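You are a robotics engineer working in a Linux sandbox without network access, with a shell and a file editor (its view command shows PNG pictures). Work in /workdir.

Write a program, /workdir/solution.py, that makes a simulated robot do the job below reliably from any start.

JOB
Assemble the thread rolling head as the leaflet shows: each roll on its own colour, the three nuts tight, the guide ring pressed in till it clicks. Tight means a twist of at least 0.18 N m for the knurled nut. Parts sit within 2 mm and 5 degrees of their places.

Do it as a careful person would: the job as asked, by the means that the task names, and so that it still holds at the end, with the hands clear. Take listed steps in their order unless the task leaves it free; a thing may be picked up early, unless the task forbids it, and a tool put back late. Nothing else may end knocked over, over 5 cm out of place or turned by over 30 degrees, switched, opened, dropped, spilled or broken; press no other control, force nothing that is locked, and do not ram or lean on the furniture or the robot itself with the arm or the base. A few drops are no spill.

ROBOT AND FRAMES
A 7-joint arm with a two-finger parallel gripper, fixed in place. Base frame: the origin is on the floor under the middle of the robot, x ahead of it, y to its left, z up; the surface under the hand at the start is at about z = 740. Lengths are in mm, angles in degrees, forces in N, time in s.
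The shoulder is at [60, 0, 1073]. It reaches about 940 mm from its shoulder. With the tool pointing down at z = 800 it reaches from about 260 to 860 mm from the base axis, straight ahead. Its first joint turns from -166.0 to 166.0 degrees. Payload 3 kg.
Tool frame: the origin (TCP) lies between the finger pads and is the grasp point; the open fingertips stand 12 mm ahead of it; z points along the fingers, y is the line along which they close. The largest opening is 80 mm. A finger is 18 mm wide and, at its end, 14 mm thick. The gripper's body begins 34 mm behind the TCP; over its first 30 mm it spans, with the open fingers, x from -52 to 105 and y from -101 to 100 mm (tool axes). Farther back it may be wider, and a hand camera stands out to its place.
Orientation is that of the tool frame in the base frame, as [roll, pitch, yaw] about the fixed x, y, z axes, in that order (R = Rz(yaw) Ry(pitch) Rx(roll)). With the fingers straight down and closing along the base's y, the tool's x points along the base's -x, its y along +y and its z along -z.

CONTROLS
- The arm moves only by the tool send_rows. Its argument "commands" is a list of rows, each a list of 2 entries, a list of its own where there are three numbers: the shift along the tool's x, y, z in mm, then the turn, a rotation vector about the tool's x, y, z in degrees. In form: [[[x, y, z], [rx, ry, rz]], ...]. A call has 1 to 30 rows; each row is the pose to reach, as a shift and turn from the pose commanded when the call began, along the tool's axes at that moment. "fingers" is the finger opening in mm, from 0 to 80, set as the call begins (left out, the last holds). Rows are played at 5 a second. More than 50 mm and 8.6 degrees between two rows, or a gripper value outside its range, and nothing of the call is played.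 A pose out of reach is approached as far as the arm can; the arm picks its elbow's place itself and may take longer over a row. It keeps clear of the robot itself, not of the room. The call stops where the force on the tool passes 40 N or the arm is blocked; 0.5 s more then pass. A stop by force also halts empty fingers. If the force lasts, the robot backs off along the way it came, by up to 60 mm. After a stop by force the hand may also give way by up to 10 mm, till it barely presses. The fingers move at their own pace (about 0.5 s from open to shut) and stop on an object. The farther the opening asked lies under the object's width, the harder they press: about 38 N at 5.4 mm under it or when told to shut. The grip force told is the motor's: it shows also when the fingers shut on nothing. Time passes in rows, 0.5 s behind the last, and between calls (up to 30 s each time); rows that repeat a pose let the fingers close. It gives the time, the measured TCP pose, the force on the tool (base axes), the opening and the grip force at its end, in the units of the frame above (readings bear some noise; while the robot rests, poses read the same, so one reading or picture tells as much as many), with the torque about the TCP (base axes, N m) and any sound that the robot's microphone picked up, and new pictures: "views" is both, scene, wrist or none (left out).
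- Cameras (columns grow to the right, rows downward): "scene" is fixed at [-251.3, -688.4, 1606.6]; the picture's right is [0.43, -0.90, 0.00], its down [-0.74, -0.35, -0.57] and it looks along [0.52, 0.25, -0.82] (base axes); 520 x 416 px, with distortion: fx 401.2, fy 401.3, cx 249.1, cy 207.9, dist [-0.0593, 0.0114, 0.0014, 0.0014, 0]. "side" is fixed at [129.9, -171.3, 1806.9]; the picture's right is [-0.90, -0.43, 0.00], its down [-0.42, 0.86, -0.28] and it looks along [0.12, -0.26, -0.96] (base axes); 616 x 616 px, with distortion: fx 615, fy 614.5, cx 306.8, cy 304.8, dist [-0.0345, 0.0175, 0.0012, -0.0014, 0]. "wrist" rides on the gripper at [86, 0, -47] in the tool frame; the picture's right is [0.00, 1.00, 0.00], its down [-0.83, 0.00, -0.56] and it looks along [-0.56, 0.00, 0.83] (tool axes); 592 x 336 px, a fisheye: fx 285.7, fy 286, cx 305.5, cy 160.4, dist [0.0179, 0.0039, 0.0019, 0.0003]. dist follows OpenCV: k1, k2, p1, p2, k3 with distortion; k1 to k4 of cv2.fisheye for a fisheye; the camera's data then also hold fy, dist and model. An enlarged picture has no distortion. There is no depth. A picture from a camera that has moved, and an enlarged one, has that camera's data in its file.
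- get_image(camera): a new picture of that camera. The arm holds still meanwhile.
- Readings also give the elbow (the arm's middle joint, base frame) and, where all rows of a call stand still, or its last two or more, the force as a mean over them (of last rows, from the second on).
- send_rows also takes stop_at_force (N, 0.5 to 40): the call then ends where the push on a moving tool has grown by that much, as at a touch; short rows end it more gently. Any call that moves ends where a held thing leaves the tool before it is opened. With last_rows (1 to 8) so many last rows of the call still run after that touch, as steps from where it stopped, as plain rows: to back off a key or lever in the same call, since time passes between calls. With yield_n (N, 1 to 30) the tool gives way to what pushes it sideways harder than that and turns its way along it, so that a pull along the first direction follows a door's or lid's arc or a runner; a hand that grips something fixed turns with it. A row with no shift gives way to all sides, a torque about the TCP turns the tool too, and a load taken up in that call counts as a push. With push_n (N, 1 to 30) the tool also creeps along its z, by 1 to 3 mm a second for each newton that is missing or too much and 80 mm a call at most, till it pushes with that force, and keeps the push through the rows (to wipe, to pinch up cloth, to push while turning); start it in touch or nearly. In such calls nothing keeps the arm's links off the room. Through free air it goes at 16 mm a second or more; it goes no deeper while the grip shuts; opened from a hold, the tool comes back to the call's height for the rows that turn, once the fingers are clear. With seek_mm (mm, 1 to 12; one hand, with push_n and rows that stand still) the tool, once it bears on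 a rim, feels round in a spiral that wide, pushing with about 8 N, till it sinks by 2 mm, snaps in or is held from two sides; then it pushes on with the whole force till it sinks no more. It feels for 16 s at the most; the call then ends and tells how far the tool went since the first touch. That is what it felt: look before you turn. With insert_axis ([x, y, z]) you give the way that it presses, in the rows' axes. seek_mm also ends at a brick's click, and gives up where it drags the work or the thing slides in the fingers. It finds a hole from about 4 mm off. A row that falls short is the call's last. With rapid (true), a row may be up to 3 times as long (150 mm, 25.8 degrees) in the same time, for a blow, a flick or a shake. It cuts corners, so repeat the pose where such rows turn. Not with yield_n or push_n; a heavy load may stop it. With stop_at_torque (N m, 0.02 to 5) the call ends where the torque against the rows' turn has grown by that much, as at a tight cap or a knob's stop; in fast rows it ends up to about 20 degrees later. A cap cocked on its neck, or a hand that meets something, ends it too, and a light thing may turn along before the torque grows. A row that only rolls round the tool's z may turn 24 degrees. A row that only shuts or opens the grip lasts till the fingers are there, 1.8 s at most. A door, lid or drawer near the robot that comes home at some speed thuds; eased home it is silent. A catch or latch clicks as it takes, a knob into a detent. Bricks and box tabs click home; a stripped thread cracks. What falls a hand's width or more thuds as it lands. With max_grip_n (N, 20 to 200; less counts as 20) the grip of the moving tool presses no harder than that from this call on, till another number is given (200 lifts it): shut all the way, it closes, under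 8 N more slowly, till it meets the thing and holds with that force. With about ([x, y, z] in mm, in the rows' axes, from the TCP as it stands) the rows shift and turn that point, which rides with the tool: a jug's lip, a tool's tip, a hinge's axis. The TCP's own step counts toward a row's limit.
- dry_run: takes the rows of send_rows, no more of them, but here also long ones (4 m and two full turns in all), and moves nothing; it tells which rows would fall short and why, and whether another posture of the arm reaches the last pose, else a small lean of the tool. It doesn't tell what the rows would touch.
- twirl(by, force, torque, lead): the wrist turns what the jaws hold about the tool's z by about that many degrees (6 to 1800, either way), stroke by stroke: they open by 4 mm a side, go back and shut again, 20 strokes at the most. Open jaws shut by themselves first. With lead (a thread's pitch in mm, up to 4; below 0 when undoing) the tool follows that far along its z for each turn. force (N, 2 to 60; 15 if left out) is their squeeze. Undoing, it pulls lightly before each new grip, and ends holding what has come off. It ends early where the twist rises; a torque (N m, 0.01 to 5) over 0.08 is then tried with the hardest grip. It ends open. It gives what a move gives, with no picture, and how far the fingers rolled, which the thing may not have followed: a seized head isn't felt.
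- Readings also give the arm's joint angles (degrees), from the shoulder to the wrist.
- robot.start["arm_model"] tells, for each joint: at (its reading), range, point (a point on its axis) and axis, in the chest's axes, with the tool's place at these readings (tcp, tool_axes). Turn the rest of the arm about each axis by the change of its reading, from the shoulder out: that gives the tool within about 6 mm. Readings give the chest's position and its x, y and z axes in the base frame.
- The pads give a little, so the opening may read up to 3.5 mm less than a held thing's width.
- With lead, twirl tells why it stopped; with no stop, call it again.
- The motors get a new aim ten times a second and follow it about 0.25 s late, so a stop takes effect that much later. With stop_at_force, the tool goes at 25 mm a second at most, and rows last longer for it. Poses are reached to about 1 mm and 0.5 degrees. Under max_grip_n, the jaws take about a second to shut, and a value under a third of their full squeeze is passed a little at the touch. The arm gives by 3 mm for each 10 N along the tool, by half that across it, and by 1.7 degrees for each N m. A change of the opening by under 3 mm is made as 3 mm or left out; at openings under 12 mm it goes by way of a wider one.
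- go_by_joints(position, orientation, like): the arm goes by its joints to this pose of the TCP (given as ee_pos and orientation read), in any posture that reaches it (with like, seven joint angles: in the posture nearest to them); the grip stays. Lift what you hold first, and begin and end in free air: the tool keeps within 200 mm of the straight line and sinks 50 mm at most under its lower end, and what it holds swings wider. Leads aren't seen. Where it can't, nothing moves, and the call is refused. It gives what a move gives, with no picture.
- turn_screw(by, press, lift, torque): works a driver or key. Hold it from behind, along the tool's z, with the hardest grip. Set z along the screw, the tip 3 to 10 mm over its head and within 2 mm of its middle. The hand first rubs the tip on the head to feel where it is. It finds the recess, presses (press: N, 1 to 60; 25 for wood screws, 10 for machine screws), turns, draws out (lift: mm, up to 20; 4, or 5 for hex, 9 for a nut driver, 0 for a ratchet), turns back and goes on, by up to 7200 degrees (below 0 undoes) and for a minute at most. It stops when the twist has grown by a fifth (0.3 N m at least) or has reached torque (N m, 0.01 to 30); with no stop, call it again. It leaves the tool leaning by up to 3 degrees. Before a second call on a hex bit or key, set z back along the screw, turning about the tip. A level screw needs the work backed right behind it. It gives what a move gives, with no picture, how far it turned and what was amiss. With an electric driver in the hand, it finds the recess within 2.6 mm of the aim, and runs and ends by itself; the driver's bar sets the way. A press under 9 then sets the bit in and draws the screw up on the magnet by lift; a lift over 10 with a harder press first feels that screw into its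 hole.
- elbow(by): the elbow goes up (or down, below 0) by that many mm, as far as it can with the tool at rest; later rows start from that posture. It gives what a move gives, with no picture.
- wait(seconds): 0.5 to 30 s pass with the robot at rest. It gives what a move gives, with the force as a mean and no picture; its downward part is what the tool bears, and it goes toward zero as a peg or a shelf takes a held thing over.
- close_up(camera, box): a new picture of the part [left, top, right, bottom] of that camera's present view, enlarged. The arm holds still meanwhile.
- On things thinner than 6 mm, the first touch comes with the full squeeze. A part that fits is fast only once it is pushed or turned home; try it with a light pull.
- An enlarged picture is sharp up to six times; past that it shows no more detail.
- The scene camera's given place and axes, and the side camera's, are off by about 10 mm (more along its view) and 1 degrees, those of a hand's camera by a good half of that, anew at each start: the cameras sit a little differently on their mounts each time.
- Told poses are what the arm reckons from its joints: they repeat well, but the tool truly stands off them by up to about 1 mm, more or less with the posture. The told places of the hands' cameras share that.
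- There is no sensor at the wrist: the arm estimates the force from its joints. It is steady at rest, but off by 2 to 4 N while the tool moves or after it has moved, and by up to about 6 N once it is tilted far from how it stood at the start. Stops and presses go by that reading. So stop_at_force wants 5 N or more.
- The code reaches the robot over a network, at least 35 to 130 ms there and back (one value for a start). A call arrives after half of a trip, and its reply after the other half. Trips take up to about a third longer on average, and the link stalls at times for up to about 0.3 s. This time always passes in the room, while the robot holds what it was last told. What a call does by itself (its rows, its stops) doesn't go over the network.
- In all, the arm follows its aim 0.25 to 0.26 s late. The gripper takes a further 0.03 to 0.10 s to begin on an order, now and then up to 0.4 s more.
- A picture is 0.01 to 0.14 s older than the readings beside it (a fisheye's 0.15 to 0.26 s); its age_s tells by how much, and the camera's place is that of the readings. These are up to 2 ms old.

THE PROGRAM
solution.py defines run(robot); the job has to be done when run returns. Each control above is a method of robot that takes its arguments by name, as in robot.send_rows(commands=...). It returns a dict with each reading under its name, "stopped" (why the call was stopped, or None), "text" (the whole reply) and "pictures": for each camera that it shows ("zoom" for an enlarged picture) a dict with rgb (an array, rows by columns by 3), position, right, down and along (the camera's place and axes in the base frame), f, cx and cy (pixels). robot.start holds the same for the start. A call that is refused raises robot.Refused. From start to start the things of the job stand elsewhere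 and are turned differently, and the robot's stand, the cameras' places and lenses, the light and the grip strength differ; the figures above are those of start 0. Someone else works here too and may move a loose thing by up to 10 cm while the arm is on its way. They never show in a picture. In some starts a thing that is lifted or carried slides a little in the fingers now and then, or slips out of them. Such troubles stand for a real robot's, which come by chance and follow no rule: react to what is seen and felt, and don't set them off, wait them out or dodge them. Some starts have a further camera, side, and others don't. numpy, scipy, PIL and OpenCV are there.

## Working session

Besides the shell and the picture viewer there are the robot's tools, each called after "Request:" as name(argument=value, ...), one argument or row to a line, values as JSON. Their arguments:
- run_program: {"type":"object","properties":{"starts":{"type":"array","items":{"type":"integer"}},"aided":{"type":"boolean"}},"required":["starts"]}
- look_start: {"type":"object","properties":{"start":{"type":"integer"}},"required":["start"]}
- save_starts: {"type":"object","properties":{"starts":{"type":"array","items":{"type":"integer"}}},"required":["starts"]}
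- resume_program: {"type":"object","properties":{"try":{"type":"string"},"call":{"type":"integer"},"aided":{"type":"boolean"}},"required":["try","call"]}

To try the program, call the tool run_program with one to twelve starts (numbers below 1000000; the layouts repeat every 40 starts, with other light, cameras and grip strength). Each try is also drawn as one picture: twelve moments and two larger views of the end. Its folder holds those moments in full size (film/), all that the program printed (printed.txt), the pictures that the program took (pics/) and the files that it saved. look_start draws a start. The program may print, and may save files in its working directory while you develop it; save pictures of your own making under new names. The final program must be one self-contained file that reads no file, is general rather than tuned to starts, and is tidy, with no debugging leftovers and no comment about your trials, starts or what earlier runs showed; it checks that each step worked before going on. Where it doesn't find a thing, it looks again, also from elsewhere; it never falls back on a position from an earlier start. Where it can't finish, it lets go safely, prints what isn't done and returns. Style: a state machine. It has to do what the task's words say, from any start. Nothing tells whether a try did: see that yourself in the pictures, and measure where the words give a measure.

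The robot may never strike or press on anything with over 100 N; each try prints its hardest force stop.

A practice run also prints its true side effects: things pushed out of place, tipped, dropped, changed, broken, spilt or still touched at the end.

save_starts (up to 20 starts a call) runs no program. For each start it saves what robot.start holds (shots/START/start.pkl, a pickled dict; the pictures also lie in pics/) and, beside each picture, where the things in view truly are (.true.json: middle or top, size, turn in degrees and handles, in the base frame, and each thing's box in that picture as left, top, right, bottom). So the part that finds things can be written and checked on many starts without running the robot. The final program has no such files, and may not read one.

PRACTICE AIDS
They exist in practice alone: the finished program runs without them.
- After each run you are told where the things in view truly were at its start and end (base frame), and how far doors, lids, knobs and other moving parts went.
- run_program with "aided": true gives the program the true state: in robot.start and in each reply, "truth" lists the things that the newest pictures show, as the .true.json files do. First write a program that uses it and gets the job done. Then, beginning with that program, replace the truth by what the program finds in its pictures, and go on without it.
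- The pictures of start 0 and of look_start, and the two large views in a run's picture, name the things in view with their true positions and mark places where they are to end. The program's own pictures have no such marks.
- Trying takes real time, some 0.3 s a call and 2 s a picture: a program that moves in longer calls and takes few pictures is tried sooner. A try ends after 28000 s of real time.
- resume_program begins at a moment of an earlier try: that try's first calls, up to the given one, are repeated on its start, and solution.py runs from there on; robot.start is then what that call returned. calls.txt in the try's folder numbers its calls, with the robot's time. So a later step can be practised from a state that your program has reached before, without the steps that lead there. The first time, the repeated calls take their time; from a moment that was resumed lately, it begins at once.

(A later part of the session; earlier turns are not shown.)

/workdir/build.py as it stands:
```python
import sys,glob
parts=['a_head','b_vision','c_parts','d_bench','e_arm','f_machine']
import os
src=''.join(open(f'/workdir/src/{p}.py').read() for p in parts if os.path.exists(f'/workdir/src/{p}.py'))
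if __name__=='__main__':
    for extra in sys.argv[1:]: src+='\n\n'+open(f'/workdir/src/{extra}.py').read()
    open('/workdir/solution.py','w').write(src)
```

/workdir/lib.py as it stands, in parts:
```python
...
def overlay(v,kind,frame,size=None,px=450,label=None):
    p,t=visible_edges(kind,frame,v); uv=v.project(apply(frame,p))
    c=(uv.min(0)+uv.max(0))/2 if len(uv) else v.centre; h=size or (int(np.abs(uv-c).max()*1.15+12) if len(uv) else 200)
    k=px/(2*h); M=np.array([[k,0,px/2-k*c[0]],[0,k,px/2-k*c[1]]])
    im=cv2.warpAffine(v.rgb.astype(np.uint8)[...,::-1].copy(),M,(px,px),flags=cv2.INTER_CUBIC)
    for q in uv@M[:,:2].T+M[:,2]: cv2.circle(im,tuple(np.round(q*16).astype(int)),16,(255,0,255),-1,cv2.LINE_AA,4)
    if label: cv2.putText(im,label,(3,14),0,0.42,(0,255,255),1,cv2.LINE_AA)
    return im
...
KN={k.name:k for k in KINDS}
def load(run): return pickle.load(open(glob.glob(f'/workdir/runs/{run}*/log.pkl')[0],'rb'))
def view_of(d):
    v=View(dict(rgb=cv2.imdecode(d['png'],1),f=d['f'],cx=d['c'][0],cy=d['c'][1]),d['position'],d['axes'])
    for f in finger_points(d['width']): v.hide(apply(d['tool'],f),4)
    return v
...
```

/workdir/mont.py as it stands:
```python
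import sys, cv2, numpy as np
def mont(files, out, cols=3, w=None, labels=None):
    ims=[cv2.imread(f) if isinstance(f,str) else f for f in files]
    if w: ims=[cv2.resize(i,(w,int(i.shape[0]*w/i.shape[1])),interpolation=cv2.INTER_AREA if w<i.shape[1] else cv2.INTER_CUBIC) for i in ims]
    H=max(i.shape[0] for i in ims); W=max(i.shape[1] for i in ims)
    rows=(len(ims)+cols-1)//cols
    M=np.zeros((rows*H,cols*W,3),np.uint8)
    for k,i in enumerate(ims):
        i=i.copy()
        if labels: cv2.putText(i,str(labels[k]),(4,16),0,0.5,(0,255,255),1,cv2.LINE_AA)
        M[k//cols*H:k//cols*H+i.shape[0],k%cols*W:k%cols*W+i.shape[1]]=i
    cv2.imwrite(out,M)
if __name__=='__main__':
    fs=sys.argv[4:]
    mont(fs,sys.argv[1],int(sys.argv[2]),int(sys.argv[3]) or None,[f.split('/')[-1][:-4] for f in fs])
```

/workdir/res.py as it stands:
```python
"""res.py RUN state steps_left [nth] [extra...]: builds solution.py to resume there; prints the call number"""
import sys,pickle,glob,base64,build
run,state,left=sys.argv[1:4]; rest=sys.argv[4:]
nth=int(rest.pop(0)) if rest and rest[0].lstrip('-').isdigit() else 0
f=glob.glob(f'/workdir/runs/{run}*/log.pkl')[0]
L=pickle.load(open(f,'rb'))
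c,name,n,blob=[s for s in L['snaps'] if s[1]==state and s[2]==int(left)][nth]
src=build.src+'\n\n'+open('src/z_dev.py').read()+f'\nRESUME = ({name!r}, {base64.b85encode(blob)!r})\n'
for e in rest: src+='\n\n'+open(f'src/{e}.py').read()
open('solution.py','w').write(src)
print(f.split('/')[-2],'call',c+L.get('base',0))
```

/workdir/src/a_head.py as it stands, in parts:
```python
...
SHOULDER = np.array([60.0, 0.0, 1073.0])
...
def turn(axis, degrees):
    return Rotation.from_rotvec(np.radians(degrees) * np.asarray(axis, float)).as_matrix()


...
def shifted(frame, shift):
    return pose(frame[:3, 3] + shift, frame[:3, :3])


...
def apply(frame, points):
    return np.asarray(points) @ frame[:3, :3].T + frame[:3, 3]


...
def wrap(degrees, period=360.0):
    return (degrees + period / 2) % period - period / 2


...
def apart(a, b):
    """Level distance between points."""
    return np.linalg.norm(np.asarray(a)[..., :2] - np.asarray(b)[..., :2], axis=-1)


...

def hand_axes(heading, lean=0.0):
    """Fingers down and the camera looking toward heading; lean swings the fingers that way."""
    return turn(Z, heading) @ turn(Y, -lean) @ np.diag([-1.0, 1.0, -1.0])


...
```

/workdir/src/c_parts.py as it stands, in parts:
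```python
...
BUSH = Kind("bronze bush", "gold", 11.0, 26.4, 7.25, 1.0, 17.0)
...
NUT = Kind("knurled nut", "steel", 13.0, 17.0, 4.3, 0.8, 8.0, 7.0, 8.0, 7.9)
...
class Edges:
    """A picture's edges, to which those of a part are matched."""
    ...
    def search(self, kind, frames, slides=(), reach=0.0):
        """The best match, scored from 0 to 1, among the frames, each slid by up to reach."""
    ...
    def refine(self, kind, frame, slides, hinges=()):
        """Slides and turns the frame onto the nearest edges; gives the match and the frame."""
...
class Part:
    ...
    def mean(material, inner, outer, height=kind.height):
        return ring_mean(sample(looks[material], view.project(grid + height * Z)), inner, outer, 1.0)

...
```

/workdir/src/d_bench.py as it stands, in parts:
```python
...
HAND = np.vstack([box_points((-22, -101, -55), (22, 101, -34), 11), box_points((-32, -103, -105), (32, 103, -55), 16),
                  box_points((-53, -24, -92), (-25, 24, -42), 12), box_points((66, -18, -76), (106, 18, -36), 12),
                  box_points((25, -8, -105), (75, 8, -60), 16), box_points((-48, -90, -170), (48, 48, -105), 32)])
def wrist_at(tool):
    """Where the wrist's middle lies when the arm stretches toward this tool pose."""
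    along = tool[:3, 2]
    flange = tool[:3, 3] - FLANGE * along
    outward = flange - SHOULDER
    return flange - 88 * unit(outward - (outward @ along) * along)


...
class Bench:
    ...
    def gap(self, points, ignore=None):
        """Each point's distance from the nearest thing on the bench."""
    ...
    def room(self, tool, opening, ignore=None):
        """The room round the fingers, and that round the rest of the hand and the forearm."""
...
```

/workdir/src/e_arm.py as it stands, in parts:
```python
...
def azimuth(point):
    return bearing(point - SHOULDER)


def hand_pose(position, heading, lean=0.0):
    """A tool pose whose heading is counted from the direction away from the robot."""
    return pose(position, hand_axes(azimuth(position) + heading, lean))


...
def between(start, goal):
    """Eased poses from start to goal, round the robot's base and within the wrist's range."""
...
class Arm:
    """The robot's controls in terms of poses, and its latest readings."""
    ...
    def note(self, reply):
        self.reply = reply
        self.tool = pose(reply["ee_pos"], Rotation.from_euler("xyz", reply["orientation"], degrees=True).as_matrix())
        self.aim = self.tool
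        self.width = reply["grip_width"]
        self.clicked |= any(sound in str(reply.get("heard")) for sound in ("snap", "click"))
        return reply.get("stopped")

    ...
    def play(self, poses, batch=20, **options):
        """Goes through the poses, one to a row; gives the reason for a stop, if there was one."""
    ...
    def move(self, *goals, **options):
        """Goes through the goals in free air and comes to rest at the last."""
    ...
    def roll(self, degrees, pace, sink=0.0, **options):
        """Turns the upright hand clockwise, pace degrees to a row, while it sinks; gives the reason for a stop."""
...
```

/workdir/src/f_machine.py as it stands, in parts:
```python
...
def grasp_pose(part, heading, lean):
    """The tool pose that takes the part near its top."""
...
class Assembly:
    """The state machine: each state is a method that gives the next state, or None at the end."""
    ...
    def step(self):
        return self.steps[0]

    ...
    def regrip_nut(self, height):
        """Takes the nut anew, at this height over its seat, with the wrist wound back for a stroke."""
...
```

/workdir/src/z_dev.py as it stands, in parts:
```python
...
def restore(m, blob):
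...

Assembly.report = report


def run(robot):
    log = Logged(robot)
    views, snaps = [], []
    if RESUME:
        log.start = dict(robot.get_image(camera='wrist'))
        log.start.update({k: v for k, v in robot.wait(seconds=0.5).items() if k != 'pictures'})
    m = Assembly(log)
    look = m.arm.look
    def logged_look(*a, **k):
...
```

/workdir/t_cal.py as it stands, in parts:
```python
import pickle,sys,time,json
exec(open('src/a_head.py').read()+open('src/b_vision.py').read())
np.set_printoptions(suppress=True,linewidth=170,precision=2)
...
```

```bash
cd /workdir && python3 - <<'E'
from lib import *
L=load('013_start6')
for i in range(440,445):
    s,n,kw,r=L['calls'][i]
    print(i+1,s,n,len(kw.get('commands',[])),r.get('ee_pos'),r.get('orientation'),r.get('joint angles'),r['text'].split('\n')[-1][:200], r['stopped'])
L=load('013_start3')
for i in range(221,226):
    s,n,kw,r=L['calls'][i]
    print(i+1,s,n,len(kw.get('commands',[])),r.get('ee_pos'),r.get('grip_width'),r.get('force'),r.get('moment'))
L=load('013_start4')
print([t for t in L['calls'][-2][3].get('truth',[]) if 'nut' in t['name']][:1])
for run in ('013_start4','013_start0'):
  L=load(run)
  C=L['calls']
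  for i,(s,n,kw,r) in enumerate(C):
    if s=='tighten' and kw.get('stop_at_torque')==0.24:
        print(i+1,len(kw['commands']),'before',C[i-2][3]['moment'][2],C[i-1][3]['moment'][2],'after',r['moment'][2],'opened',C[i+1][3]['moment'][2],'turned',round(wrap(C[i-1][3]['orientation'][2]-r['orientation'][2]-120)+120,1),(r['stopped'] or '')[:18],r['finger_force'],[t.get('turn') for t in r.get('truth',[]) if 'nut' in t['name']])
E
```

```text
441 search send_rows 6 [578.6, 376.9, 985.2] [-179.9, -20.0, 134.2] [161.2, -39.8, -119.3, 99.6, -16.0, 62.5, 89.6] chest axes: [[1.0, 0.0, 0.0], [0.0, 1.0, 0.0], [0.0, 0.0, 1.0]] None
442 search close_up 0 None None None 1.47 times; it has an f, cx and cy of its own None
443 search send_rows 18 [577.8, 356.7, 986.0] [179.7, -19.8, -156.8] [163.7, -70.6, -93.2, 80.6, -56.9, 104.9, 42.4] chest axes: [[1.0, 0.0, 0.0], [0.0, 1.0, 0.0], [0.0, 0.0, 1.0]] None
444 recover send_rows 2 [577.7, 356.9, 986.1] [179.7, -19.9, -156.9] [163.7, -70.6, -93.2, 80.6, -56.9, 104.9, 42.5] chest axes: [[1.0, 0.0, 0.0], [0.0, 1.0, 0.0], [0.0, 0.0, 1.0]] None
445 recover send_rows 2 [577.7, 356.9, 986.0] [179.7, -19.9, -156.9] [163.7, -70.6, -93.2, 80.6, -56.9, 104.9, 42.5] chest axes: [[1.0, 0.0, 0.0], [0.0, 1.0, 0.0], [0.0, 0.0, 1.0]] None
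222 align close_up 0 None None None None
223 align send_rows 3 [488.0, 290.8, 878.7] 37.6 [-0.7, -1.6, -4.3] [0.23, -0.01, -0.06]
224 insert send_rows 12 [488.7, 290.7, 857.6] 37.6 [-0.2, -2.3, -1.2] [0.36, 0.02, -0.07]
225 insert send_rows 1 [488.9, 290.5, 856.0] 44.5 [0.6, -3.3, 0.0] [0.4, 0.13, -0.1]
226 withdraw send_rows 3 [489.0, 290.1, 909.8] 44.5 [0.2, -2.0, 0.1] [0.18, 0.17, -0.23]
[{'name': 'knurled nut', 'centre': [607.0, 204.0, 852.0], 'size': [26.0, 26.0, 17.0], 'yaw': -84.0, 'tilt': 0, 'foot_top_z': [844.0, 861.0]}]
259 30 before -0.04 -0.04 after -0.05 opened -0.02 turned 235.0  33.4 [None, None, None]
264 30 before -0.02 -0.03 after 0.05 opened 0.02 turned 69.8 stopped in row 11: 33.0 [None, None, None]
269 30 before -0.02 -0.1 after -0.06 opened 0.03 turned 13.2 stopped in row 4:  32.7 [None, None, None]
274 30 before 0.03 0.04 after -0.24 opened -0.04 turned 14.1 stopped in row 3:  33.1 [None, None, None]
333 30 before 0.01 0.01 after -0.09 opened -0.07 turned 235.1  33.5 [None, None, None]
338 30 before 0.04 0.02 after 0.06 opened 0.0 turned 66.5 stopped in row 10: 33.1 [None, None, None]
343 30 before 0.05 0.13 after -0.2 opened -0.01 turned 1.8 stopped in row 2:  33.2 [None, None, None]
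348 30 before -0.08 -0.07 after 0.11 opened 0.06 turned 2.8 stopped in row 2:  32.8 [None, None, None]
408 30 before 0.05 0.04 after 0.03 opened 0.04 turned 235.0  33.2 [None, None, None]
413 30 before 0.02 0.02 after 0.05 opened 0.06 turned 66.1 stopped in row 9:  33.0 [None, None, None]
418 30 before 0.03 0.02 after -0.06 opened -0.02 turned 2.9 stopped in row 2:  32.6 [None, None, None]
423 30 before 0.05 0.11 after -0.06 opened 0.04 turned 4.0 stopped in row 2:  33.3 [None, None, None]
255 30 before 0.11 0.12 after 0.14 opened 0.14 turned 235.2  38.1 [None, None, None]
260 30 before 0.16 0.09 after 0.06 opened 0.12 turned 76.4 stopped in row 11: 37.9 [None, None, None]
265 30 before 0.22 0.19 after -0.05 opened 0.05 turned 17.4 stopped in row 4:  37.9 [None, None, None]
270 30 before 0.12 0.1 after 0.01 opened 0.11 turned 18.2 stopped in row 4:  38.0 [None, None, None]
329 30 before 0.12 0.21 after 0.13 opened 0.15 turned 234.7  37.9 [None, None, None]
334 30 before 0.03 0.05 after 0.25 opened 0.21 turned 6.2 stopped in row 3:  37.3 [None, None, None]
339 30 before 0.06 0.06 after -0.06 opened 0.01 turned 48.6 stopped in row 7:  38.4 [None, None, None]
344 30 before 0.15 0.15 after -0.07 opened 0.03 turned 13.6 stopped in row 3:  38.0 [None, None, None]
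349 30 before 0.03 0.06 after -0.06 opened 0.07 turned 13.4 stopped in row 3:  38.3 [None, None, None]
497 30 before 0.08 0.08 after 0.22 opened 0.2 turned 202.6 stopped in row 27: 37.8 [None, None, None]
502 30 before 0.25 0.23 after 0.06 opened 0.2 turned 210.6 stopped in row 29: 37.9 [None, None, None]
507 30 before 0.08 0.03 after 0.0 opened -0.05 turned 4.9 stopped in row 3:  37.9 [None, None, None]
512 30 before 0.16 0.07 after 0.17 opened 0.13 turned 3.4 stopped in row 2:  38.0 [None, None, None]
```

View /workdir/runs/013_start6/film.png

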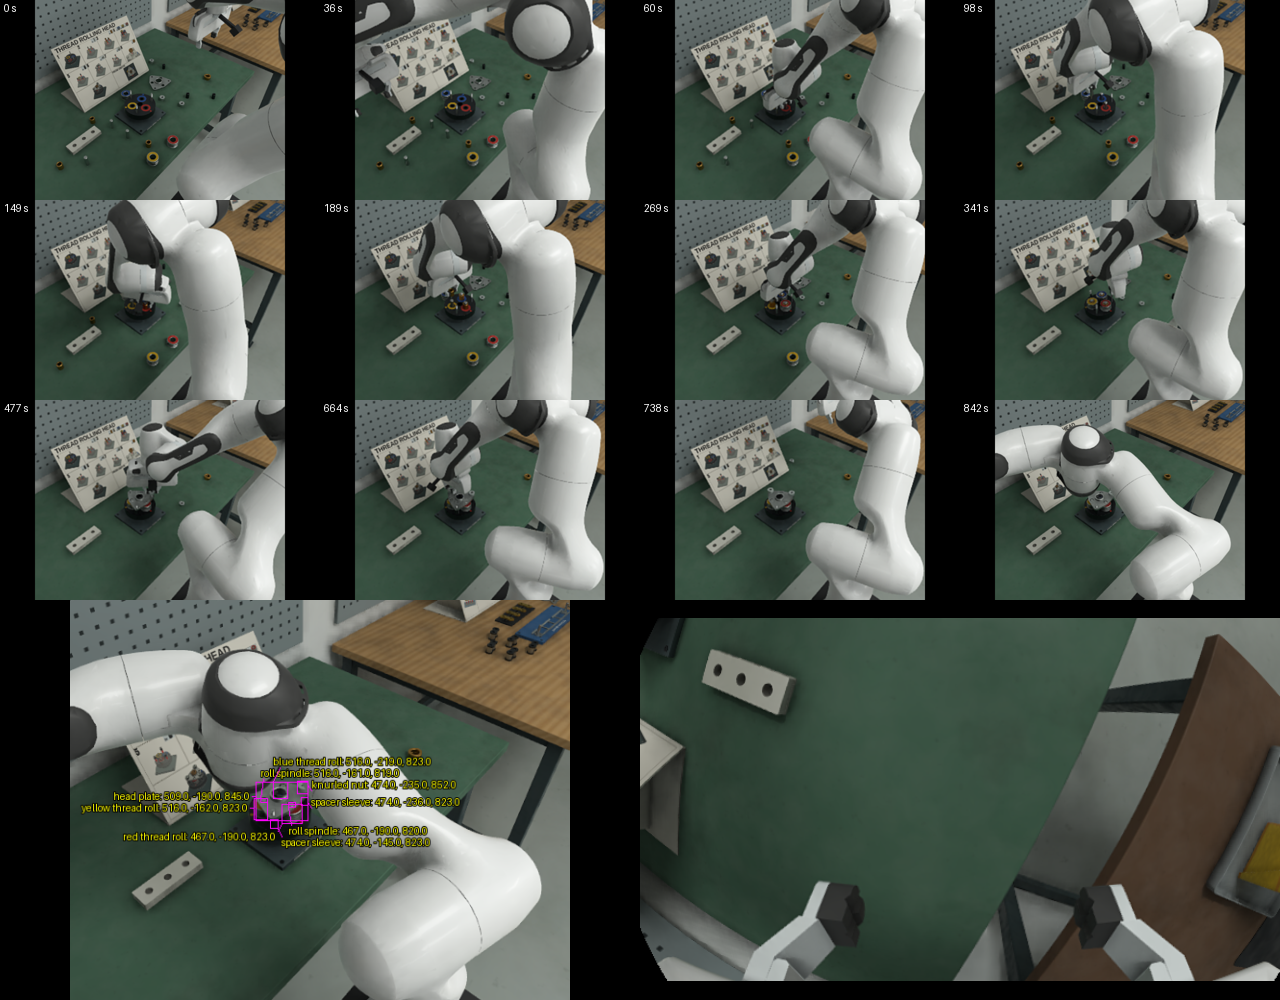

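```bash
cd /workdir && cat >> lib.py <<'E'
exec(open('/workdir/src/z_dev.py').read().replace('def run(robot)','def dev_run(robot)').replace('Assembly.report = report',''))
class _R:
    Refused=Exception
    start=dict(pictures=dict(wrist={}),ee_pos=[0,0,0],orientation=[0,0,0],grip_width=80)
def machine(L,state,left=None,nth=0,call=None):
    c,name,n,blob=[s for s in L['snaps'] if s[1]==state and left in (None,s[2]) and (call is None or s[0]>=call)][nth]
    m=Assembly(_R); restore(m,blob)
    r=[x[3] for x in L['calls'][:c] if 'ee_pos' in x[3]]
    if r: m.arm.note(r[-1])
    return m
E
python3 - <<'E'
from lib import *
L=load('013_start6'); m=machine(L,'approach',2)
print(L['calls'][442][3]['text'])
p=m.part; print(p.middle,apart(p.middle,SHOULDER),m.bench.leaflet[1],apply(np.linalg.inv(m.bench.leaflet[0]),p.middle))
for lean in (10,15,20,25,30):
  for h in (-40,-20,0,20,40):
    t=grasp_pose(p,h,lean)
    print(lean,h,[round(float(np.linalg.norm(wrist_at(shifted(t,r*Z))-SHOULDER))) for r in (0,100,170)],np.round(m.bench.room(t,35,p)),round(apply(t,HAND)[:,2].min()-740))
E
```

```text
time_s: 829.5
ee_pos: [577.8, 356.7, 986.0]
orientation: [179.7, -19.8, -156.8]
force: [-1.5, -0.4, 0.3]
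moment: [-0.02, -0.33, -0.07]
grip_width: 79.7
finger_force: 0.1
joint angles: [163.7, -70.6, -93.2, 80.6, -56.9, 104.9, 42.4]
elbow: [371.0, -5.3, 1174.1]
out of reach, approached as far as the arm can: row 13 (row 13: joint 1 at its end (1 is at the shoulder); short by 1.0 mm and 4.0 degrees)
joints allow a turn about the tool's z of: [70.0, -250.0]
chest position: [-0.0, -0.1, 1073.0]
chest axes: [[1.0, 0.0, 0.0], [0.0, 1.0, 0.0], [0.0, 0.0, 1.0]]
[ 727.36 -523.08  748.34] 847.927343953435 211.97873697668845 [  39.91 -276.69    8.5 ]
10 -40 [743, 734, 735] [40. -6.] 39
10 -20 [737, 728, 729] [ 28. -27.] 39
10 0 [736, 726, 727] [ 21. -29.] 39
10 20 [737, 728, 729] [ 19. -27.] 39
10 40 [743, 734, 735] [21. -3.] 39
15 -40 [732, 722, 723] [ 37. -14.] 30
15 -20 [724, 713, 713] [ 26. -29.] 30
15 0 [722, 710, 710] [ 19. -29.] 30
15 20 [724, 713, 713] [ 18. -25.] 30
15 40 [732, 722, 723] [21.  0.] 30
20 -40 [723, 711, 711] [ 35. -22.] 21
20 -20 [713, 700, 699] [ 24. -32.] 21
20 0 [709, 696, 695] [ 17. -29.] 21
20 20 [713, 700, 699] [ 18. -22.] 21
20 40 [723, 711, 711] [21.  4.] 21
25 -40 [714, 701, 699] [ 32. -29.] 11
25 -20 [703, 688, 685] [ 22. -35.] 11
25 0 [699, 683, 681] [ 16. -30.] 11
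25 20 [703, 688, 685] [ 17. -18.] 11
25 40 [714, 701, 699] [21.  7.] 11
30 -40 [707, 692, 689] [ 30. -33.] 2
30 -20 [694, 677, 673] [ 20. -37.] 2
30 0 [691, 672, 668] [ 15. -32.] 2
30 20 [694, 677, 673] [ 17. -15.] 2
30 40 [707, 692, 689] [22. 10.] 2
```

```bash
cd /workdir && python3 - <<'E'
p='src/a_head.py'; s=open(p).read()
s=s.replace('''def hand_axes(heading, lean=0.0):
    """Fingers down and the camera looking toward heading; lean swings the fingers that way."""
    return turn(Z, heading) @ turn(Y, -lean) @ np.diag([-1.0, 1.0, -1.0])
''','''def hand_axes(heading, lean=0.0, bank=0.0):
    """Fingers down and the camera looking toward heading; lean swings the fingers that way, bank to its left."""
    return turn(Z, heading) @ turn(Y, -lean) @ turn(X, bank) @ np.diag([-1.0, 1.0, -1.0])
''')
open(p,'w').write(s)
p='src/e_arm.py'; s=open(p).read()
s=s.replace("def hand_pose(position, heading, lean=0.0):","def hand_pose(position, heading, lean=0.0, bank=0.0):")
s=s.replace("hand_axes(azimuth(position) + heading, lean))","hand_axes(azimuth(position) + heading, lean, bank))")
open(p,'w').write(s)
E
python3 - <<'E'
from lib import *
L=load('013_start6'); m=machine(L,'approach',2)
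p=m.part
for h in (40,50,60,70,-60,-80):
  for lean,bank in ((25,0),(20,8),(20,15),(15,15),(10,20)):
    t=grasp_pose(p,h,lean); t=hand_pose(t[:3,3],h,lean,-bank*np.sign(h))
    print(h,lean,bank,[round(float(np.linalg.norm(wrist_at(shifted(t,r*Z))-SHOULDER))) for r in (0,)],np.round(m.bench.room(t,35,p)),round(m.bench.gap(apply(t,HAND)).min()),round(apply(t,HAND)[:,2].min()-740))
E
```

```text
40 25 0 [714] [21.  7.] 7 11
40 20 8 [709] [17. -7.] -7 18
40 20 15 [699] [ 14. -18.] -18 15
40 15 15 [707] [ 14. -20.] -20 24
40 10 20 [710] [ 12. -30.] -30 16
50 25 0 [723] [24. 16.] 16 11
50 20 8 [713] [19.  5.] 5 18
50 20 15 [701] [16. -3.] -3 15
50 15 15 [707] [15. -6.] -6 24
50 10 20 [707] [ 12. -15.] -15 16
60 25 0 [734] [28. 24.] 24 11
60 20 8 [719] [22. 14.] 14 18
60 20 15 [704] [18.  6.] 6 15
60 15 15 [709] [18.  5.] 5 24
60 10 20 [705] [15. -1.] -1 16
70 25 0 [746] [31. 30.] 30 11
70 20 8 [726] [27. 19.] 19 18
70 20 15 [709] [23. 13.] 13 15
70 15 15 [712] [22. 11.] 11 24
70 10 20 [705] [19. -0.] 0 16
-60 25 0 [734] [ 41. -43.] -43 11
-60 20 8 [719] [ 45. -38.] -38 18
-60 20 15 [704] [ 44. -33.] -33 15
-60 15 15 [709] [ 47. -27.] -27 24
-60 10 20 [705] [ 49. -18.] -18 16
-80 25 0 [759] [ 32. -47.] -47 11
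-80 20 8 [735] [ 33. -43.] -43 18
-80 20 15 [716] [ 31. -43.] -43 15
-80 15 15 [717] [ 34. -41.] -41 24
-80 10 20 [707] [ 33. -37.] -37 16
```

```bash
cd /workdir && cat > src/x2.py <<'E'
def run(robot):
    arm = Arm(robot)
    def show(tag):
        r = arm.reply
        print(tag, r['time_s'], r['ee_pos'], r['orientation'], r['joint angles'], [l[:110] for l in r['text'].split('\n') if 'reach' in l or 'stopp' in l])
    def gbj(tool, like):
        try:
            arm.note(robot.go_by_joints(position=tool[:3, 3].tolist(), orientation=Rotation.from_matrix(tool[:3, :3]).as_euler('xyz', degrees=True).tolist(), like=like))
        except robot.Refused as e:
            print('refused', str(e)[:300])
    neutral = hand_pose(np.array([603., 0, 1060]), 0)
    arm.move(neutral); show('neutral')
    far = hand_pose(np.array([900., 0, 1100]), 0)
    arm.play(between(arm.aim, far)); show('far')
    arm.play([shifted(arm.aim, [-20, 0, 0])]); show('back20')
    arm.play([shifted(arm.aim, [-40, 0, 0])]); show('back40')
    arm.note(robot.elbow(by=50)); show('elbow')
    arm.play([shifted(arm.aim, [-20, 0, 0])]); show('back20')
    gbj(neutral, [0, 0, 0, 108, 0, 72, 0]); show('gbj neutral')
    gbj(neutral, [150, 0, -150, 108, 0, 72, 0]); show('gbj wound')
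    try:
        arm.move(hand_pose(np.array([700., 100, 1000]), 0, -20)); show('moved')
    except Trouble as e:
        show(str(e))
    gbj(neutral, [0, 0, 0, 108, 0, 72, 0]); show('gbj neutral direct')
    arm.play([shifted(arm.aim, [-20, 0, 0])]); show('back20')
E
python3 build.py x2
```

```text
(no output)
```

Request:
run_program(
  starts=[6],
  aided=true,
)

```text
start 6: the program ran to its end; ended at 22 s after 11 calls; force stops 0; side effects: none; picture: runs/014_start6/film.png
truly, at the start (base frame, mm): roll spindle middle [453.0, -68.0, 763.0], turned -137.0 degrees; bronze bush middle [538.0, 193.0, 753.0], turned -102.0 degrees; red thread roll middle [301.0, -164.0, 753.0], turned 5.0 degrees; spacer sleeve middle [413.0, -421.0, 753.0], turned -79.0 degrees; roll spindle middle [477.0, 118.0, 763.0], turned -123.0 degrees; bronze bush middle [624.0, -26.0, 753.0], turned 0.0 degrees; yellow thread roll middle [308.0, -53.0, 753.0], turned 6.0 degrees; spacer sleeve middle [318.0, -498.0, 753.0], turned 149.0 degrees; roll spindle middle [539.0, -61.0, 763.0], turned 3.0 degrees; bronze bush middle [364.0, -92.0, 753.0], turned -140.0 degrees; blue thread roll middle [630.0, -230.0, 753.0], turned 75.0 degrees; spacer sleeve middle [642.0, -523.0, 753.0], turned 128.0 degrees; head plate middle [593.0, -414.0, 748.0], turned -99.0 degrees; knurled nut middle [401.0, -359.0, 748.0], turned -37.0 degrees; knurled nut middle [727.0, -522.0, 748.0], turned -68.0 degrees; knurled nut middle [493.0, -330.0, 748.0], turned 109.0 degrees
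truly, at the end (base frame, mm): roll spindle middle [453.0, -68.0, 763.0], turned -137.0 degrees; bronze bush middle [538.0, 193.0, 753.0], turned -102.0 degrees; red thread roll middle [301.0, -164.0, 753.0], turned 5.0 degrees; spacer sleeve middle [413.0, -421.0, 753.0], turned -79.0 degrees; roll spindle middle [477.0, 118.0, 763.0], turned -123.0 degrees; bronze bush middle [624.0, -26.0, 753.0], turned 0.0 degrees; yellow thread roll middle [308.0, -53.0, 753.0], turned 6.0 degrees; spacer sleeve middle [318.0, -498.0, 753.0], turned 149.0 degrees; roll spindle middle [539.0, -61.0, 763.0], turned 3.0 degrees; bronze bush middle [364.0, -92.0, 753.0], turned -140.0 degrees; blue thread roll middle [630.0, -230.0, 753.0], turned 75.0 degrees; spacer sleeve middle [642.0, -523.0, 753.0], turned 128.0 degrees; head plate middle [593.0, -414.0, 748.0], turned -99.0 degrees; knurled nut middle [401.0, -359.0, 748.0], turned -37.0 degrees; knurled nut middle [727.0, -522.0, 748.0], turned -68.0 degrees; knurled nut middle [493.0, -330.0, 748.0], turned 109.0 degrees
neutral 4.2 [602.8, -0.3, 1060.0] [180.0, 0.0, -179.9] [23.7, -0.1, -23.7, 120.4, -0.1, 59.8, -0.1] []
far 6.6 [831.6, -0.5, 1090.5] [-179.9, 0.0, -179.9] [4.9, 58.1, -17.8, 26.2, 15.0, 96.7, -3.0] ['out of reach, approached as far as the arm can: row 7 (row 7: the arm is stretched; short by 5.0 mm and 0.0 de']
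back20 7.5 [811.3, -0.9, 1090.2] [180.0, -0.1, -179.8] [14.3, 44.9, -27.3, 52.6, 18.9, 86.3, -7.2] []
back40 8.3 [771.0, -0.1, 1090.4] [180.0, 0.0, -179.8] [20.4, 33.2, -29.1, 72.5, 15.7, 78.3, -8.0] []
elbow 9.5 [771.4, -0.5, 1090.5] [-179.9, -0.1, -179.8] [10.8, 31.1, -15.2, 72.6, 7.8, 77.4, -4.1] ['out of reach, approached as far as the arm can: row 1']
back20 10.4 [750.7, -0.2, 1090.5] [-179.9, -0.1, -179.9] [11.9, 26.4, -15.5, 80.0, 6.9, 74.6, -4.0] []
gbj neutral 12.3 [602.5, 0.2, 1060.1] [180.0, 0.0, 179.9] [4.0, -0.3, -4.0, 120.5, 0.0, 59.7, 0.1] []
gbj wound 17.0 [602.7, 0.1, 1059.9] [179.9, -0.1, 179.9] [4.0, -0.2, -4.0, 120.4, 0.1, 59.8, 0.1] []
moved 19.0 [699.9, 99.8, 1000.1] [-180.0, -20.0, -171.0] [8.7, 34.7, 0.3, 76.3, -0.2, 89.0, 0.0] []
gbj neutral direct 21.0 [602.5, -0.3, 1060.3] [-180.0, 0.0, -179.9] [3.6, -0.2, -3.6, 120.5, 0.0, 59.8, -0.1] []
back20 21.7 [583.3, 0.2, 1060.0] [-180.0, 0.0, -179.9] [3.6, -3.5, -3.6, 124.4, -0.2, 59.1, 0.1] []
```

```bash
cd /workdir && cat > src/x3.py <<'E'
def experiment(self):
    arm = self.arm
    def yaw():
        r = self.robot.get_image(camera='wrist')
        return [t['yaw'] for t in r['truth'] if 'nut' in t['name'] and apart(t['centre'], self.step.seat[:3, 3]) < 5]
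    def sweep(n, step, every):
        out = []
        for k in range(n):
            arm.roll(step, 8)
            m = self.robot.wait(seconds=0.5)['moment'][2]
            out.append(f'{m:.2f}' + (str(yaw()) if k % every == every - 1 else ''))
        sys.__stdout__.write(' '.join(out) + '\n'); print(' '.join(out))
    self.part = Part(NUT, self.step.seat)
    self.regrip_nut(0); print('base', self.robot.wait(seconds=0.5)['moment'], yaw())
    sweep(16, 1.0, 2)
    self.regrip_nut(0); print('base', self.robot.wait(seconds=0.5)['moment'], yaw())
    sweep(12, -3.0, 2)
    sweep(24, 2.0, 2)
    raise SystemExit
Assembly.withdraw = experiment
E
python3 res.py 013_start4 withdraw 4 x3
```

```text
013_start4 call 275
```

Request:
resume_program(
  try="013_start4",
  call=275,
  aided=true,
)

```text
start 4: the program ran to its end; ended at 618 s after 144 calls; force stops 0; side effects: head nut0 is still touched; picture: runs/015_start4/film.png
truly, at the start (base frame, mm): roll spindle middle [375.0, 380.0, 763.0], turned -99.0 degrees; bronze bush middle [260.0, 416.0, 753.0], turned 176.0 degrees; red thread roll middle [383.0, 216.0, 753.0], turned -178.0 degrees; spacer sleeve middle [608.0, 30.0, 753.0], turned 163.0 degrees; roll spindle middle [239.0, 520.0, 763.0], turned 67.0 degrees; bronze bush middle [339.0, 520.0, 753.0], turned 58.0 degrees; yellow thread roll middle [459.0, 308.0, 753.0], turned 167.0 degrees; spacer sleeve middle [798.0, 218.0, 753.0], turned -74.0 degrees; roll spindle middle [722.0, 120.0, 763.0], turned -53.0 degrees; bronze bush middle [530.0, 374.0, 753.0], turned -69.0 degrees; blue thread roll middle [319.0, 342.0, 753.0], turned -122.0 degrees; spacer sleeve middle [798.0, 276.0, 753.0], turned -151.0 degrees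; head plate middle [930.0, 153.0, 748.0], turned -114.0 degrees; knurled nut middle [591.0, 106.0, 748.0], turned -69.0 degrees; knurled nut middle [798.0, 73.0, 748.0], turned -81.0 degrees; knurled nut middle [737.0, 194.0, 748.0], turned 29.0 degrees
truly, at the end (base frame, mm): roll spindle middle [626.0, 246.0, 819.0], turned -124.0 degrees; bronze bush middle [585.0, 286.0, 823.0], turned 142.0 degrees; red thread roll middle [571.0, 232.0, 823.0], turned -153.0 degrees; spacer sleeve middle [544.0, 268.0, 823.0], turned 122.0 degrees; roll spindle middle [585.0, 287.0, 820.0], turned 29.0 degrees; bronze bush middle [626.0, 246.0, 823.0], turned 23.0 degrees; yellow thread roll middle [585.0, 287.0, 823.0], turned -123.0 degrees; spacer sleeve middle [631.0, 291.0, 823.0], turned -63.0 degrees; roll spindle middle [571.0, 232.0, 819.0], turned -30.0 degrees; bronze bush middle [571.0, 232.0, 823.0], turned 91.0 degrees; blue thread roll middle [627.0, 246.0, 823.0], turned -151.0 degrees; spacer sleeve middle [608.0, 204.0, 823.0], turned 94.0 degrees; head plate middle [586.0, 257.0, 845.0], turned 75.0 degrees; knurled nut middle [607.0, 204.0, 852.0], turned -91.0 degrees; knurled nut middle [798.0, 73.0, 748.0], turned -81.0 degrees; knurled nut middle [737.0, 194.0, 748.0], turned 29.0 degrees
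0.10 0.05[-84.0] 0.08 0.07[-84.0] 0.04 0.08[-84.0] -0.01 0.02[-84.0] -0.03 -0.08[-84.0] -0.07 0.05[-84.0] -0.05 0.13[-84.0] 0.03 0.21[-85.0]
-0.16 -0.05[-84.0] -0.05 -0.07[-84.0] -0.16 -0.12[-82.0] -0.03 0.01[-76.0] -0.01 -0.09[-70.0] -0.09 -0.07[-64.0]
0.03 -0.02[-68.0] 0.02 0.00[-72.0] 0.00 0.01[-76.0] -0.07 0.04[-79.0] 0.13 0.19[-83.0] 0.07 0.13[-86.0] 0.15 0.28[-88.0] 0.33 0.18[-90.0] 0.22 0.15[-91.0] 0.00 0.14[-91.0] 0.19 0.07[-91.0] -0.11 0.05[-91.0]
base [0.18, 0.09, 0.0] [-84.0]
0.10 0.05[-84.0] 0.08 0.07[-84.0] 0.04 0.08[-84.0] -0.01 0.02[-84.0] -0.03 -0.08[-84.0] -0.07 0.05[-84.0] -0.05 0.13[-84.0] 0.03 0.21[-85.0]
base [0.43, 0.07, -0.06] [-85.0]
-0.16 -0.05[-84.0] -0.05 -0.07[-84.0] -0.16 -0.12[-82.0] -0.03 0.01[-76.0] -0.01 -0.09[-70.0] -0.09 -0.07[-64.0]
0.03 -0.02[-68.0] 0.02 0.00[-72.0] 0.00 0.01[-76.0] -0.07 0.04[-79.0] 0.13 0.19[-83.0] 0.07 0.13[-86.0] 0.15 0.28[-88.0] 0.33 0.18[-90.0] 0.22 0.15[-9
END steps left 4
```

```bash
cd /workdir && for f in runs/013*/dev.txt; do awk '/stroke/{ if ($3<1.3) printf "%s:%s%s ", $2,$3,($0~/stopped/?"*":""); else if ($0~/stopped/) printf "(%s*) ",$3 } /check/{if(p)print ""; p=0} /stroke/{p=1}' $f; done; grep -h "inhand" runs/013*/dev.txt | awk 'NR%2==1{a=$2;l=$0} NR%2==0{ if ($2>a+0.03 || a<0.42) print l "  ||  " $0}' | cut -c1-150;  grep -h "check " runs/013*/dev.txt | sort -k2 -n | head -8; grep -h "near " runs/013*/dev.txt | sort -k2 -n | head -12
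```

```text
235:0.56 76:0.29* 17:0.23* 18:0.17* 
235:0.55 6:0.53* 49:0.36* 13:0.31* 13:0.27* 
(4.97*) 203:1.0* 210:0.27* 4:0.26* 4:0.24* 
84:1.07* 201:0.37* 14:0.33* 2:0.32* 
235:0.55 89:0.24* 1:0.24* 1:0.23* 
235:0.55 59:0.35* 12:0.3* 4:0.29* 
235:0.55 64:0.33* 10:0.3* 11:0.26* 
235:0.55 72:0.3* 17:0.24* 18:0.18* 
235:0.55 66:0.32* 6:0.3* 6:0.27* 
235:0.56 70:0.31* 13:0.27* 14:0.22* 
235:0.55 67:0.32* 2:0.31* 3:0.3* 
235:0.55 66:0.32* 3:0.31* 4:0.3* 
235:0.54 73:0.29* 21:0.21* 0:0.21* 
90:1.05* 227:0.26* 18:0.2* 3:0.19* 
235:0.55 66:0.33* 15:0.27* 16:0.22* 
142:0.87* 148:0.35* 235:-0.46 2:-0.47* 0:-0.47* 
235:0.56 71:0.31* 14:0.26* 16:0.21* 
  inhand 0.57 [ 0.42  0.04 -0.  ] [0. 0. 0.] w 13.3  ||    inhand 0.69 [ 0.63  0.01 -0.39] [-0.  -0.9 -0. ] w 13.3
  inhand 0.22 [-0.04  0.08  0.  ] [0. 0. 0.] w 21.4  ||    inhand 0.74 [-1.23  0.11  1.12] [-0.  -0.5  0. ] w 21.4
  inhand 0.60 [0.76 0.18 0.  ] [0. 0. 0.] w 20.8  ||    inhand 0.75 [-1.51  0.12  1.08] [-0.  -0.7  0. ] w 20.8
  inhand 0.21 [-0.01  0.   -0.  ] [0. 0. 0.] w 21.4  ||    inhand 0.74 [-1.07  0.05  1.03] [-0.  -0.5  0. ] w 21.4
  inhand 0.62 [ 0.06  0.14 -0.  ] [0. 0. 0.] w 20.9  ||    inhand 0.70 [-1.16  0.11  0.67] [ 0. -0.  0.] w 20.9
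  inhand 0.61 [0.15 0.4  0.  ] [0. 0. 0.] w 21.2  ||    inhand 0.69 [-1.12  0.37  0.6 ] [ 0.  -0.3 -0. ] w 21.2
  inhand 0.62 [ 0.29  0.14 -0.  ] [0. 0. 0.] w 21.2  ||    inhand 0.69 [-0.92  0.09  0.64] [ 0.  -0.1  0. ] w 21.2
  inhand 0.62 [-0.24 -0.22  0.  ] [0. 0. 0.] w 20.9  ||    inhand 0.68 [-1.65 -0.16  0.7 ] [ 0.  -0.4 -0. ] w 20.9
  inhand 0.58 [ 0.02 -0.18  0.  ] [0. 0. 0.] w 21.2  ||    inhand 0.67 [-1.52 -0.11  0.84] [ 0.  -0.3 -0. ] w 21.2
  inhand 0.59 [ 0.7  -0.15 -0.  ] [0. 0. 0.] w 21.2  ||    inhand 0.68 [-0.97 -0.16  0.95] [-0.  -0.3 -0. ] w 21.2
  inhand 0.54 [ 0.19  0.29 -0.  ] [0. 0. 0.] w 13.3  ||    inhand 0.59 [ 0.2   0.29 -0.48] [ 0.  -0.8  0. ] w 13.3
  inhand 0.54 [ 0.83  0.27 -0.  ] [0. 0. 0.] w 20.8  ||    inhand 0.68 [-0.91  0.18  0.93] [ 0.  -0.3 -0. ] w 20.8
  inhand 0.55 [-0.12  0.07  0.  ] [0. 0. 0.] w 20.9  ||    inhand 0.65 [-1.45  0.11  0.64] [ 0.  -0.5  0. ] w 20.9
  inhand 0.50 [ 0.32  0.15 -0.  ] [0. 0. 0.] w 21.3  ||    inhand 0.64 [-1.58  0.06  1.04] [-0.  -0.3 -0. ] w 21.3
  inhand 0.55 [ 0.59  0.03 -0.  ] [0. 0. 0.] w 43.5  ||    inhand 0.72 [0.04 0.08 0.7 ] [ 0.   0.3 -0. ] w 43.5
  inhand 0.51 [ 0.12  0.11 -0.  ] [0.  0.  2.5] w 37.6  ||    inhand 0.63 [-0.27  0.02  0.52] [0.  0.4 3.6] w 37.6
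  inhand 0.11 [-0.01  0.09 -0.  ] [0. 0. 0.] w 25.0  ||    inhand 0.51 [-1.11  0.11 -0.15] [-0. -0.  0.] w 25.0
  inhand 0.54 [ 0.59 -0.29  0.  ] [0. 0. 0.] w 20.9  ||    inhand 0.68 [-1.29 -0.14  1.05] [-0.  -0.2  0. ] w 20.9
  inhand 0.62 [ 0.35 -0.1  -0.  ] [0. 0. 0.] w 21.1  ||    inhand 0.67 [-0.84 -0.12  0.6 ] [-0.  -0.3  0. ] w 21.1
  inhand 0.57 [ 0.36 -0.19 -0.  ] [0. 0. 0.] w 21.4  ||    inhand 0.67 [-1.17 -0.17  0.88] [-0.  -0.2 -0. ] w 21.4
  check 0.29 [-0.   0.  -1.9]
  check 0.29 [0.2 0.1 1.4]
  check 0.31 [-0.3 -0.1  2.1]
  check 0.31 [0.1 0.  2.7]
  check 0.41 [0.1 0.4 0.5]
  check 0.45 [ 0.   0.  -0.5]
  check 0.46 [0.1 0.4 1. ]
  check 0.47 [ 0.3  0.2 -0.3]
  near 0.07 [4.2 5.1] 20 0 0
  near 0.47 [ 0.6 -0.2] 20 0 0
  near 0.48 [-0.6 -0.2] -10 0 0
  near 0.52 [-1.   0.1] 20 -10 0
  near 0.54 [-0.7  0.2] -60 0 0
  near 0.54 [0.2 0.4] 10 0 0
  near 0.54 [0.2 0.8] 20 0 0
  near 0.55 [0.1 0.8] -60 0 0
  near 0.56 [ 0.3 -0.3] -70 0 0
  near 0.56 [-0.6  1.3] 20 0 0
  near 0.57 [-0.   0.1] 10 0 0
  near 0.57 [0.3 0.7] 20 0 0
```

```bash
cd /workdir && cat > t_stat.py <<'E'
from lib import *
import re,collections
S=collections.defaultdict(list); C=collections.defaultdict(list); N=collections.defaultdict(list)
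for f in sorted(sum((glob.glob(f'runs/{r}*/dev.txt') for r in sys.argv[1:]),[])):
    kind=None; prev=None
    for l in open(f):
        m=re.match(r'choose c\d+ t\d+ (.*)',l)
        if m: kind=m[1].split()[-1]
        nums=lambda: [float(x) for x in re.findall(r'-?\d+\.?\d*',l)]
        if 'inhand' in l:
            if prev is None: prev=nums()[:4]
            else: S[kind].append(prev+nums()[:7]); prev=None
        if l.startswith('  check'): C[kind].append(nums())
        if l.startswith('  near'): N[kind].append(nums()[0])
for k in S:
    a=np.array(S[k]); c=np.array(C[k]); print(f'{k:8}',len(a),'fix',np.median(a[:,:3],0),'sd',a[:,1:3].std(0),'free',np.median(a[:,4:],0)[[0,1,3,5]],'check',np.median(c[:,[0,3]],0),'min/max',c[:,0].min(),c[:,3].min(),c[:,3].max(),'near',min(N[k]))
E
python3 t_stat.py 013
python3 - <<'E'
from lib import *
ims=[]
for run in ('013_start3','013_start5'):
  L=load(run); seen=set()
  for d in L['views']:
    if d['state']=='align' and d['kind'] in('bronze bush','roll spindle','guide ring') and d['kind'] not in seen:
        seen.add(d['kind']); v=view_of(d); k=KN[d['kind']]; fr=d['tool']@d['held']; y=d['tool'][:3,1]
        m,f=Edges(v).refine(k,fr,(np.cross(y,Z),y))
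        ims.append(overlay(v,k,f,label=f'{m:.2f}'))
mont(ims,'v/a.png',3,450)
E
```

```text
spindle  18 fix [ 0.65 -0.03  0.06] sd [0.36 0.19] free [ 0.65  0.2  -0.39 -0.7 ] check [0.78 0.2 ] min/max 0.71 -0.3 0.6 near 0.47
bush     18 fix [0.56 0.1  0.09] sd [0.4  0.18] free [ 0.68 -1.14  0.77 -0.3 ] check [ 0.6 -0.7] min/max 0.29 -1.9 0.6 near 0.07
roll     18 fix [0.73 0.13 0.01] sd [0.34 0.17] free [ 0.73 -0.04  0.1   0.  ] check [0.74 0.35] min/max 0.63 -0.9 1.4 near 0.79
sleeve   18 fix [0.7  0.09 0.06] sd [0.42 0.19] free [ 0.7   0.    0.09 -0.1 ] check [0.49 0.4 ] min/max 0.29 -0.6 2.7 near 0.73
plate    6 fix [ 0.65  0.06 -0.02] sd [0.49 0.15] free [ 0.65 -0.05  0.19  0.  ] check [0.66 0.3 ] min/max 0.6 -0.2 0.6 near 0.73
nut      17 fix [ 0.56 -0.04  0.06] sd [0.43 0.14] free [ 0.57  0.07 -0.15  0.  ] check [ 0.6 -0.3] min/max 0.47 -0.6 0.4 near 0.63
ring     5 fix [ 0.64 -0.11  0.09] sd [0.44 0.14] free [ 0.64 -0.1   0.02 -0.1 ] check [ 0.74 -0.1 ] min/max 0.69 -0.9 0.4 near 0.7
```

View /workdir/v/a.png

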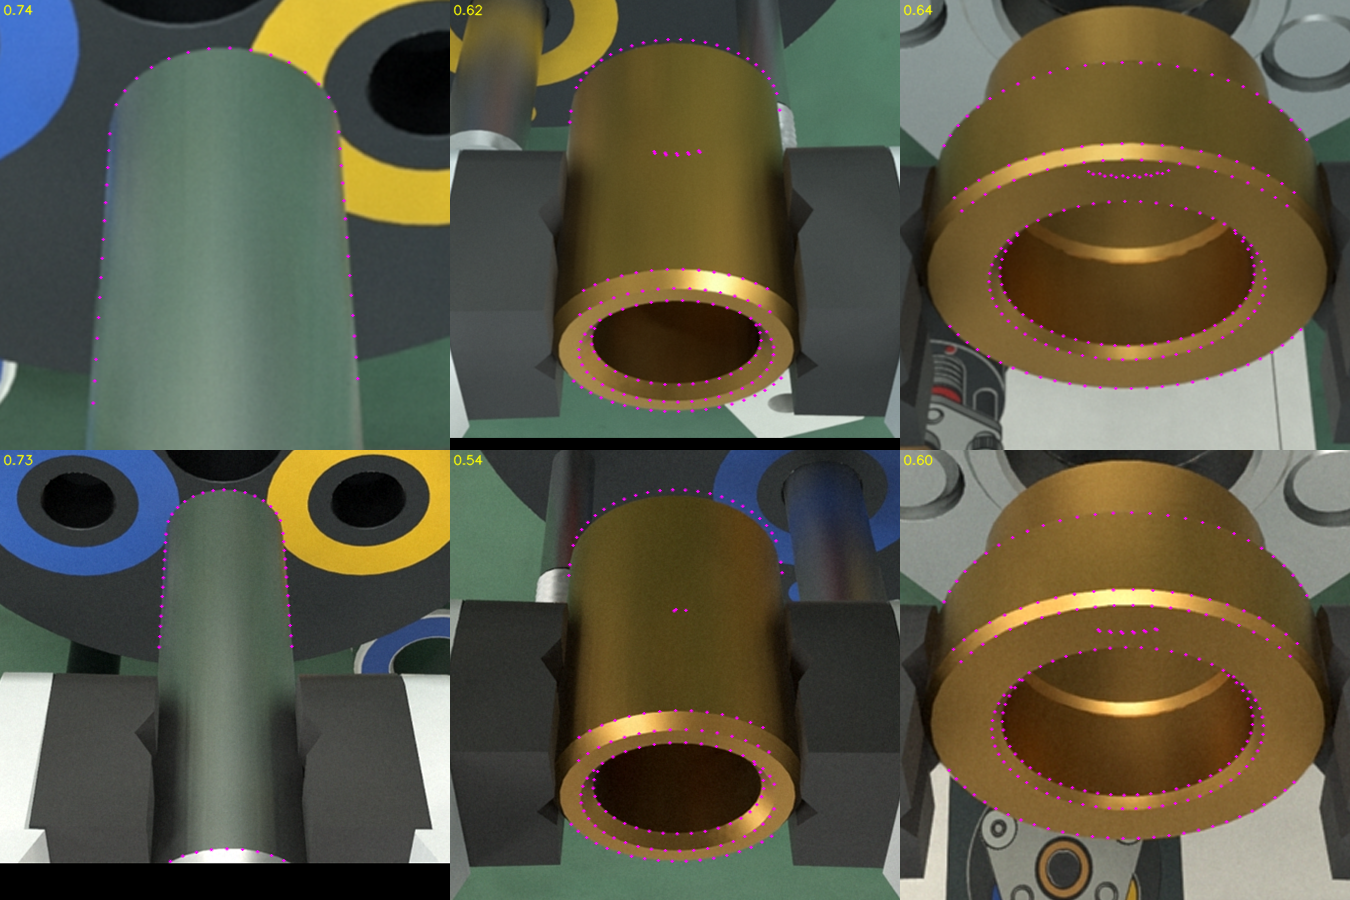

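```bash
cd /workdir && python3 - <<'E'
from lib import *
D=[]
for run in ('013_start0','013_start1','013_start3','013_start4','013_start5','013_start6'):
  L=load(run)
  D+=[d for d in L['views'] if d['state']=='align' and d['kind']=='bronze bush'][:2]
E=[Edges(view_of(d)) for d in D]
for h,r,b,c in [(26.4,11,7.25,1),(26,11,7.25,1),(25.8,11,7.25,1),(25.6,11,7.25,1),(25.4,11,7.25,1),(25,11,7.25,1),(25.6,10.9,7.25,1),(25.6,11,7.15,1),(25.6,11,7.35,1),(25.6,11,7.25,.85),(25.6,11,7.25,1.15)]:
    k=replace(BUSH,height=h,radius=r,bore=b,chamfer=c); out=[]
    for d,e in zip(D,E):
        fr=d['tool']@d['held']; x,y,z=d['tool'][:3,:3].T
        _,f=e.search(k,[fr],(np.cross(y,Z),),3); m,f=e.refine(k,f,(np.cross(y,Z),y)); m2,f2=e.refine(k,f,(x,y,z))
        out.append([m,(f-fr)[:3,3]@x,m2,(f2-fr)[:3,3]@x,(f2-fr)[:3,3]@z])
    print(h,r,b,c,np.mean(out,0).round(3))
ims=[]
for run in ('013_start0','013_start1','013_start3','013_start4','013_start5','013_start6'):
  L=load(run)
  for d in L['views']:
    if d['state']=='check' and d['kind'] in ('bronze bush','spacer sleeve'):
        v=view_of(d); k=KN[d['kind']].crown; e=Edges(v)
        _,f=e.search(k,[shifted(d['seat'],8*Z)],(Z,),12); m,f=e.refine(k,f,(Z,d['tool'][:3,1]))
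        if m<0.46: ims.append(overlay(v,k,f,size=130,px=300,label=f'{m:.2f} {f[2,3]-d["seat"][2,3]:.1f}'))
mont(ims,'v/a.png',4,300)
E
```

```text
26.4 11 7.25 1 [ 0.57  0.21  0.64 -0.82  0.59]
26 11 7.25 1 [ 0.65 -0.36  0.66 -0.51  0.1 ]
25.8 11 7.25 1 [ 0.63 -0.65  0.65 -0.32 -0.17]
25.6 11 7.25 1 [ 0.59 -0.95  0.64 -0.32 -0.35]
25.4 11 7.25 1 [ 0.56 -1.24  0.61 -0.41 -0.46]
25 11 7.25 1 [ 0.5  -1.81  0.58 -0.49 -0.75]
25.6 10.9 7.25 1 [ 0.56 -0.92  0.64  0.37 -0.73]
25.6 11 7.15 1 [ 0.56 -0.93  0.64  0.09 -0.58]
25.6 11 7.35 1 [ 0.59 -0.95  0.62 -0.48 -0.24]
25.6 11 7.25 0.85 [ 0.55 -0.77  0.57 -0.29 -0.27]
25.6 11 7.25 1.15 [ 0.54 -1.06  0.55 -0.56 -0.28]
```

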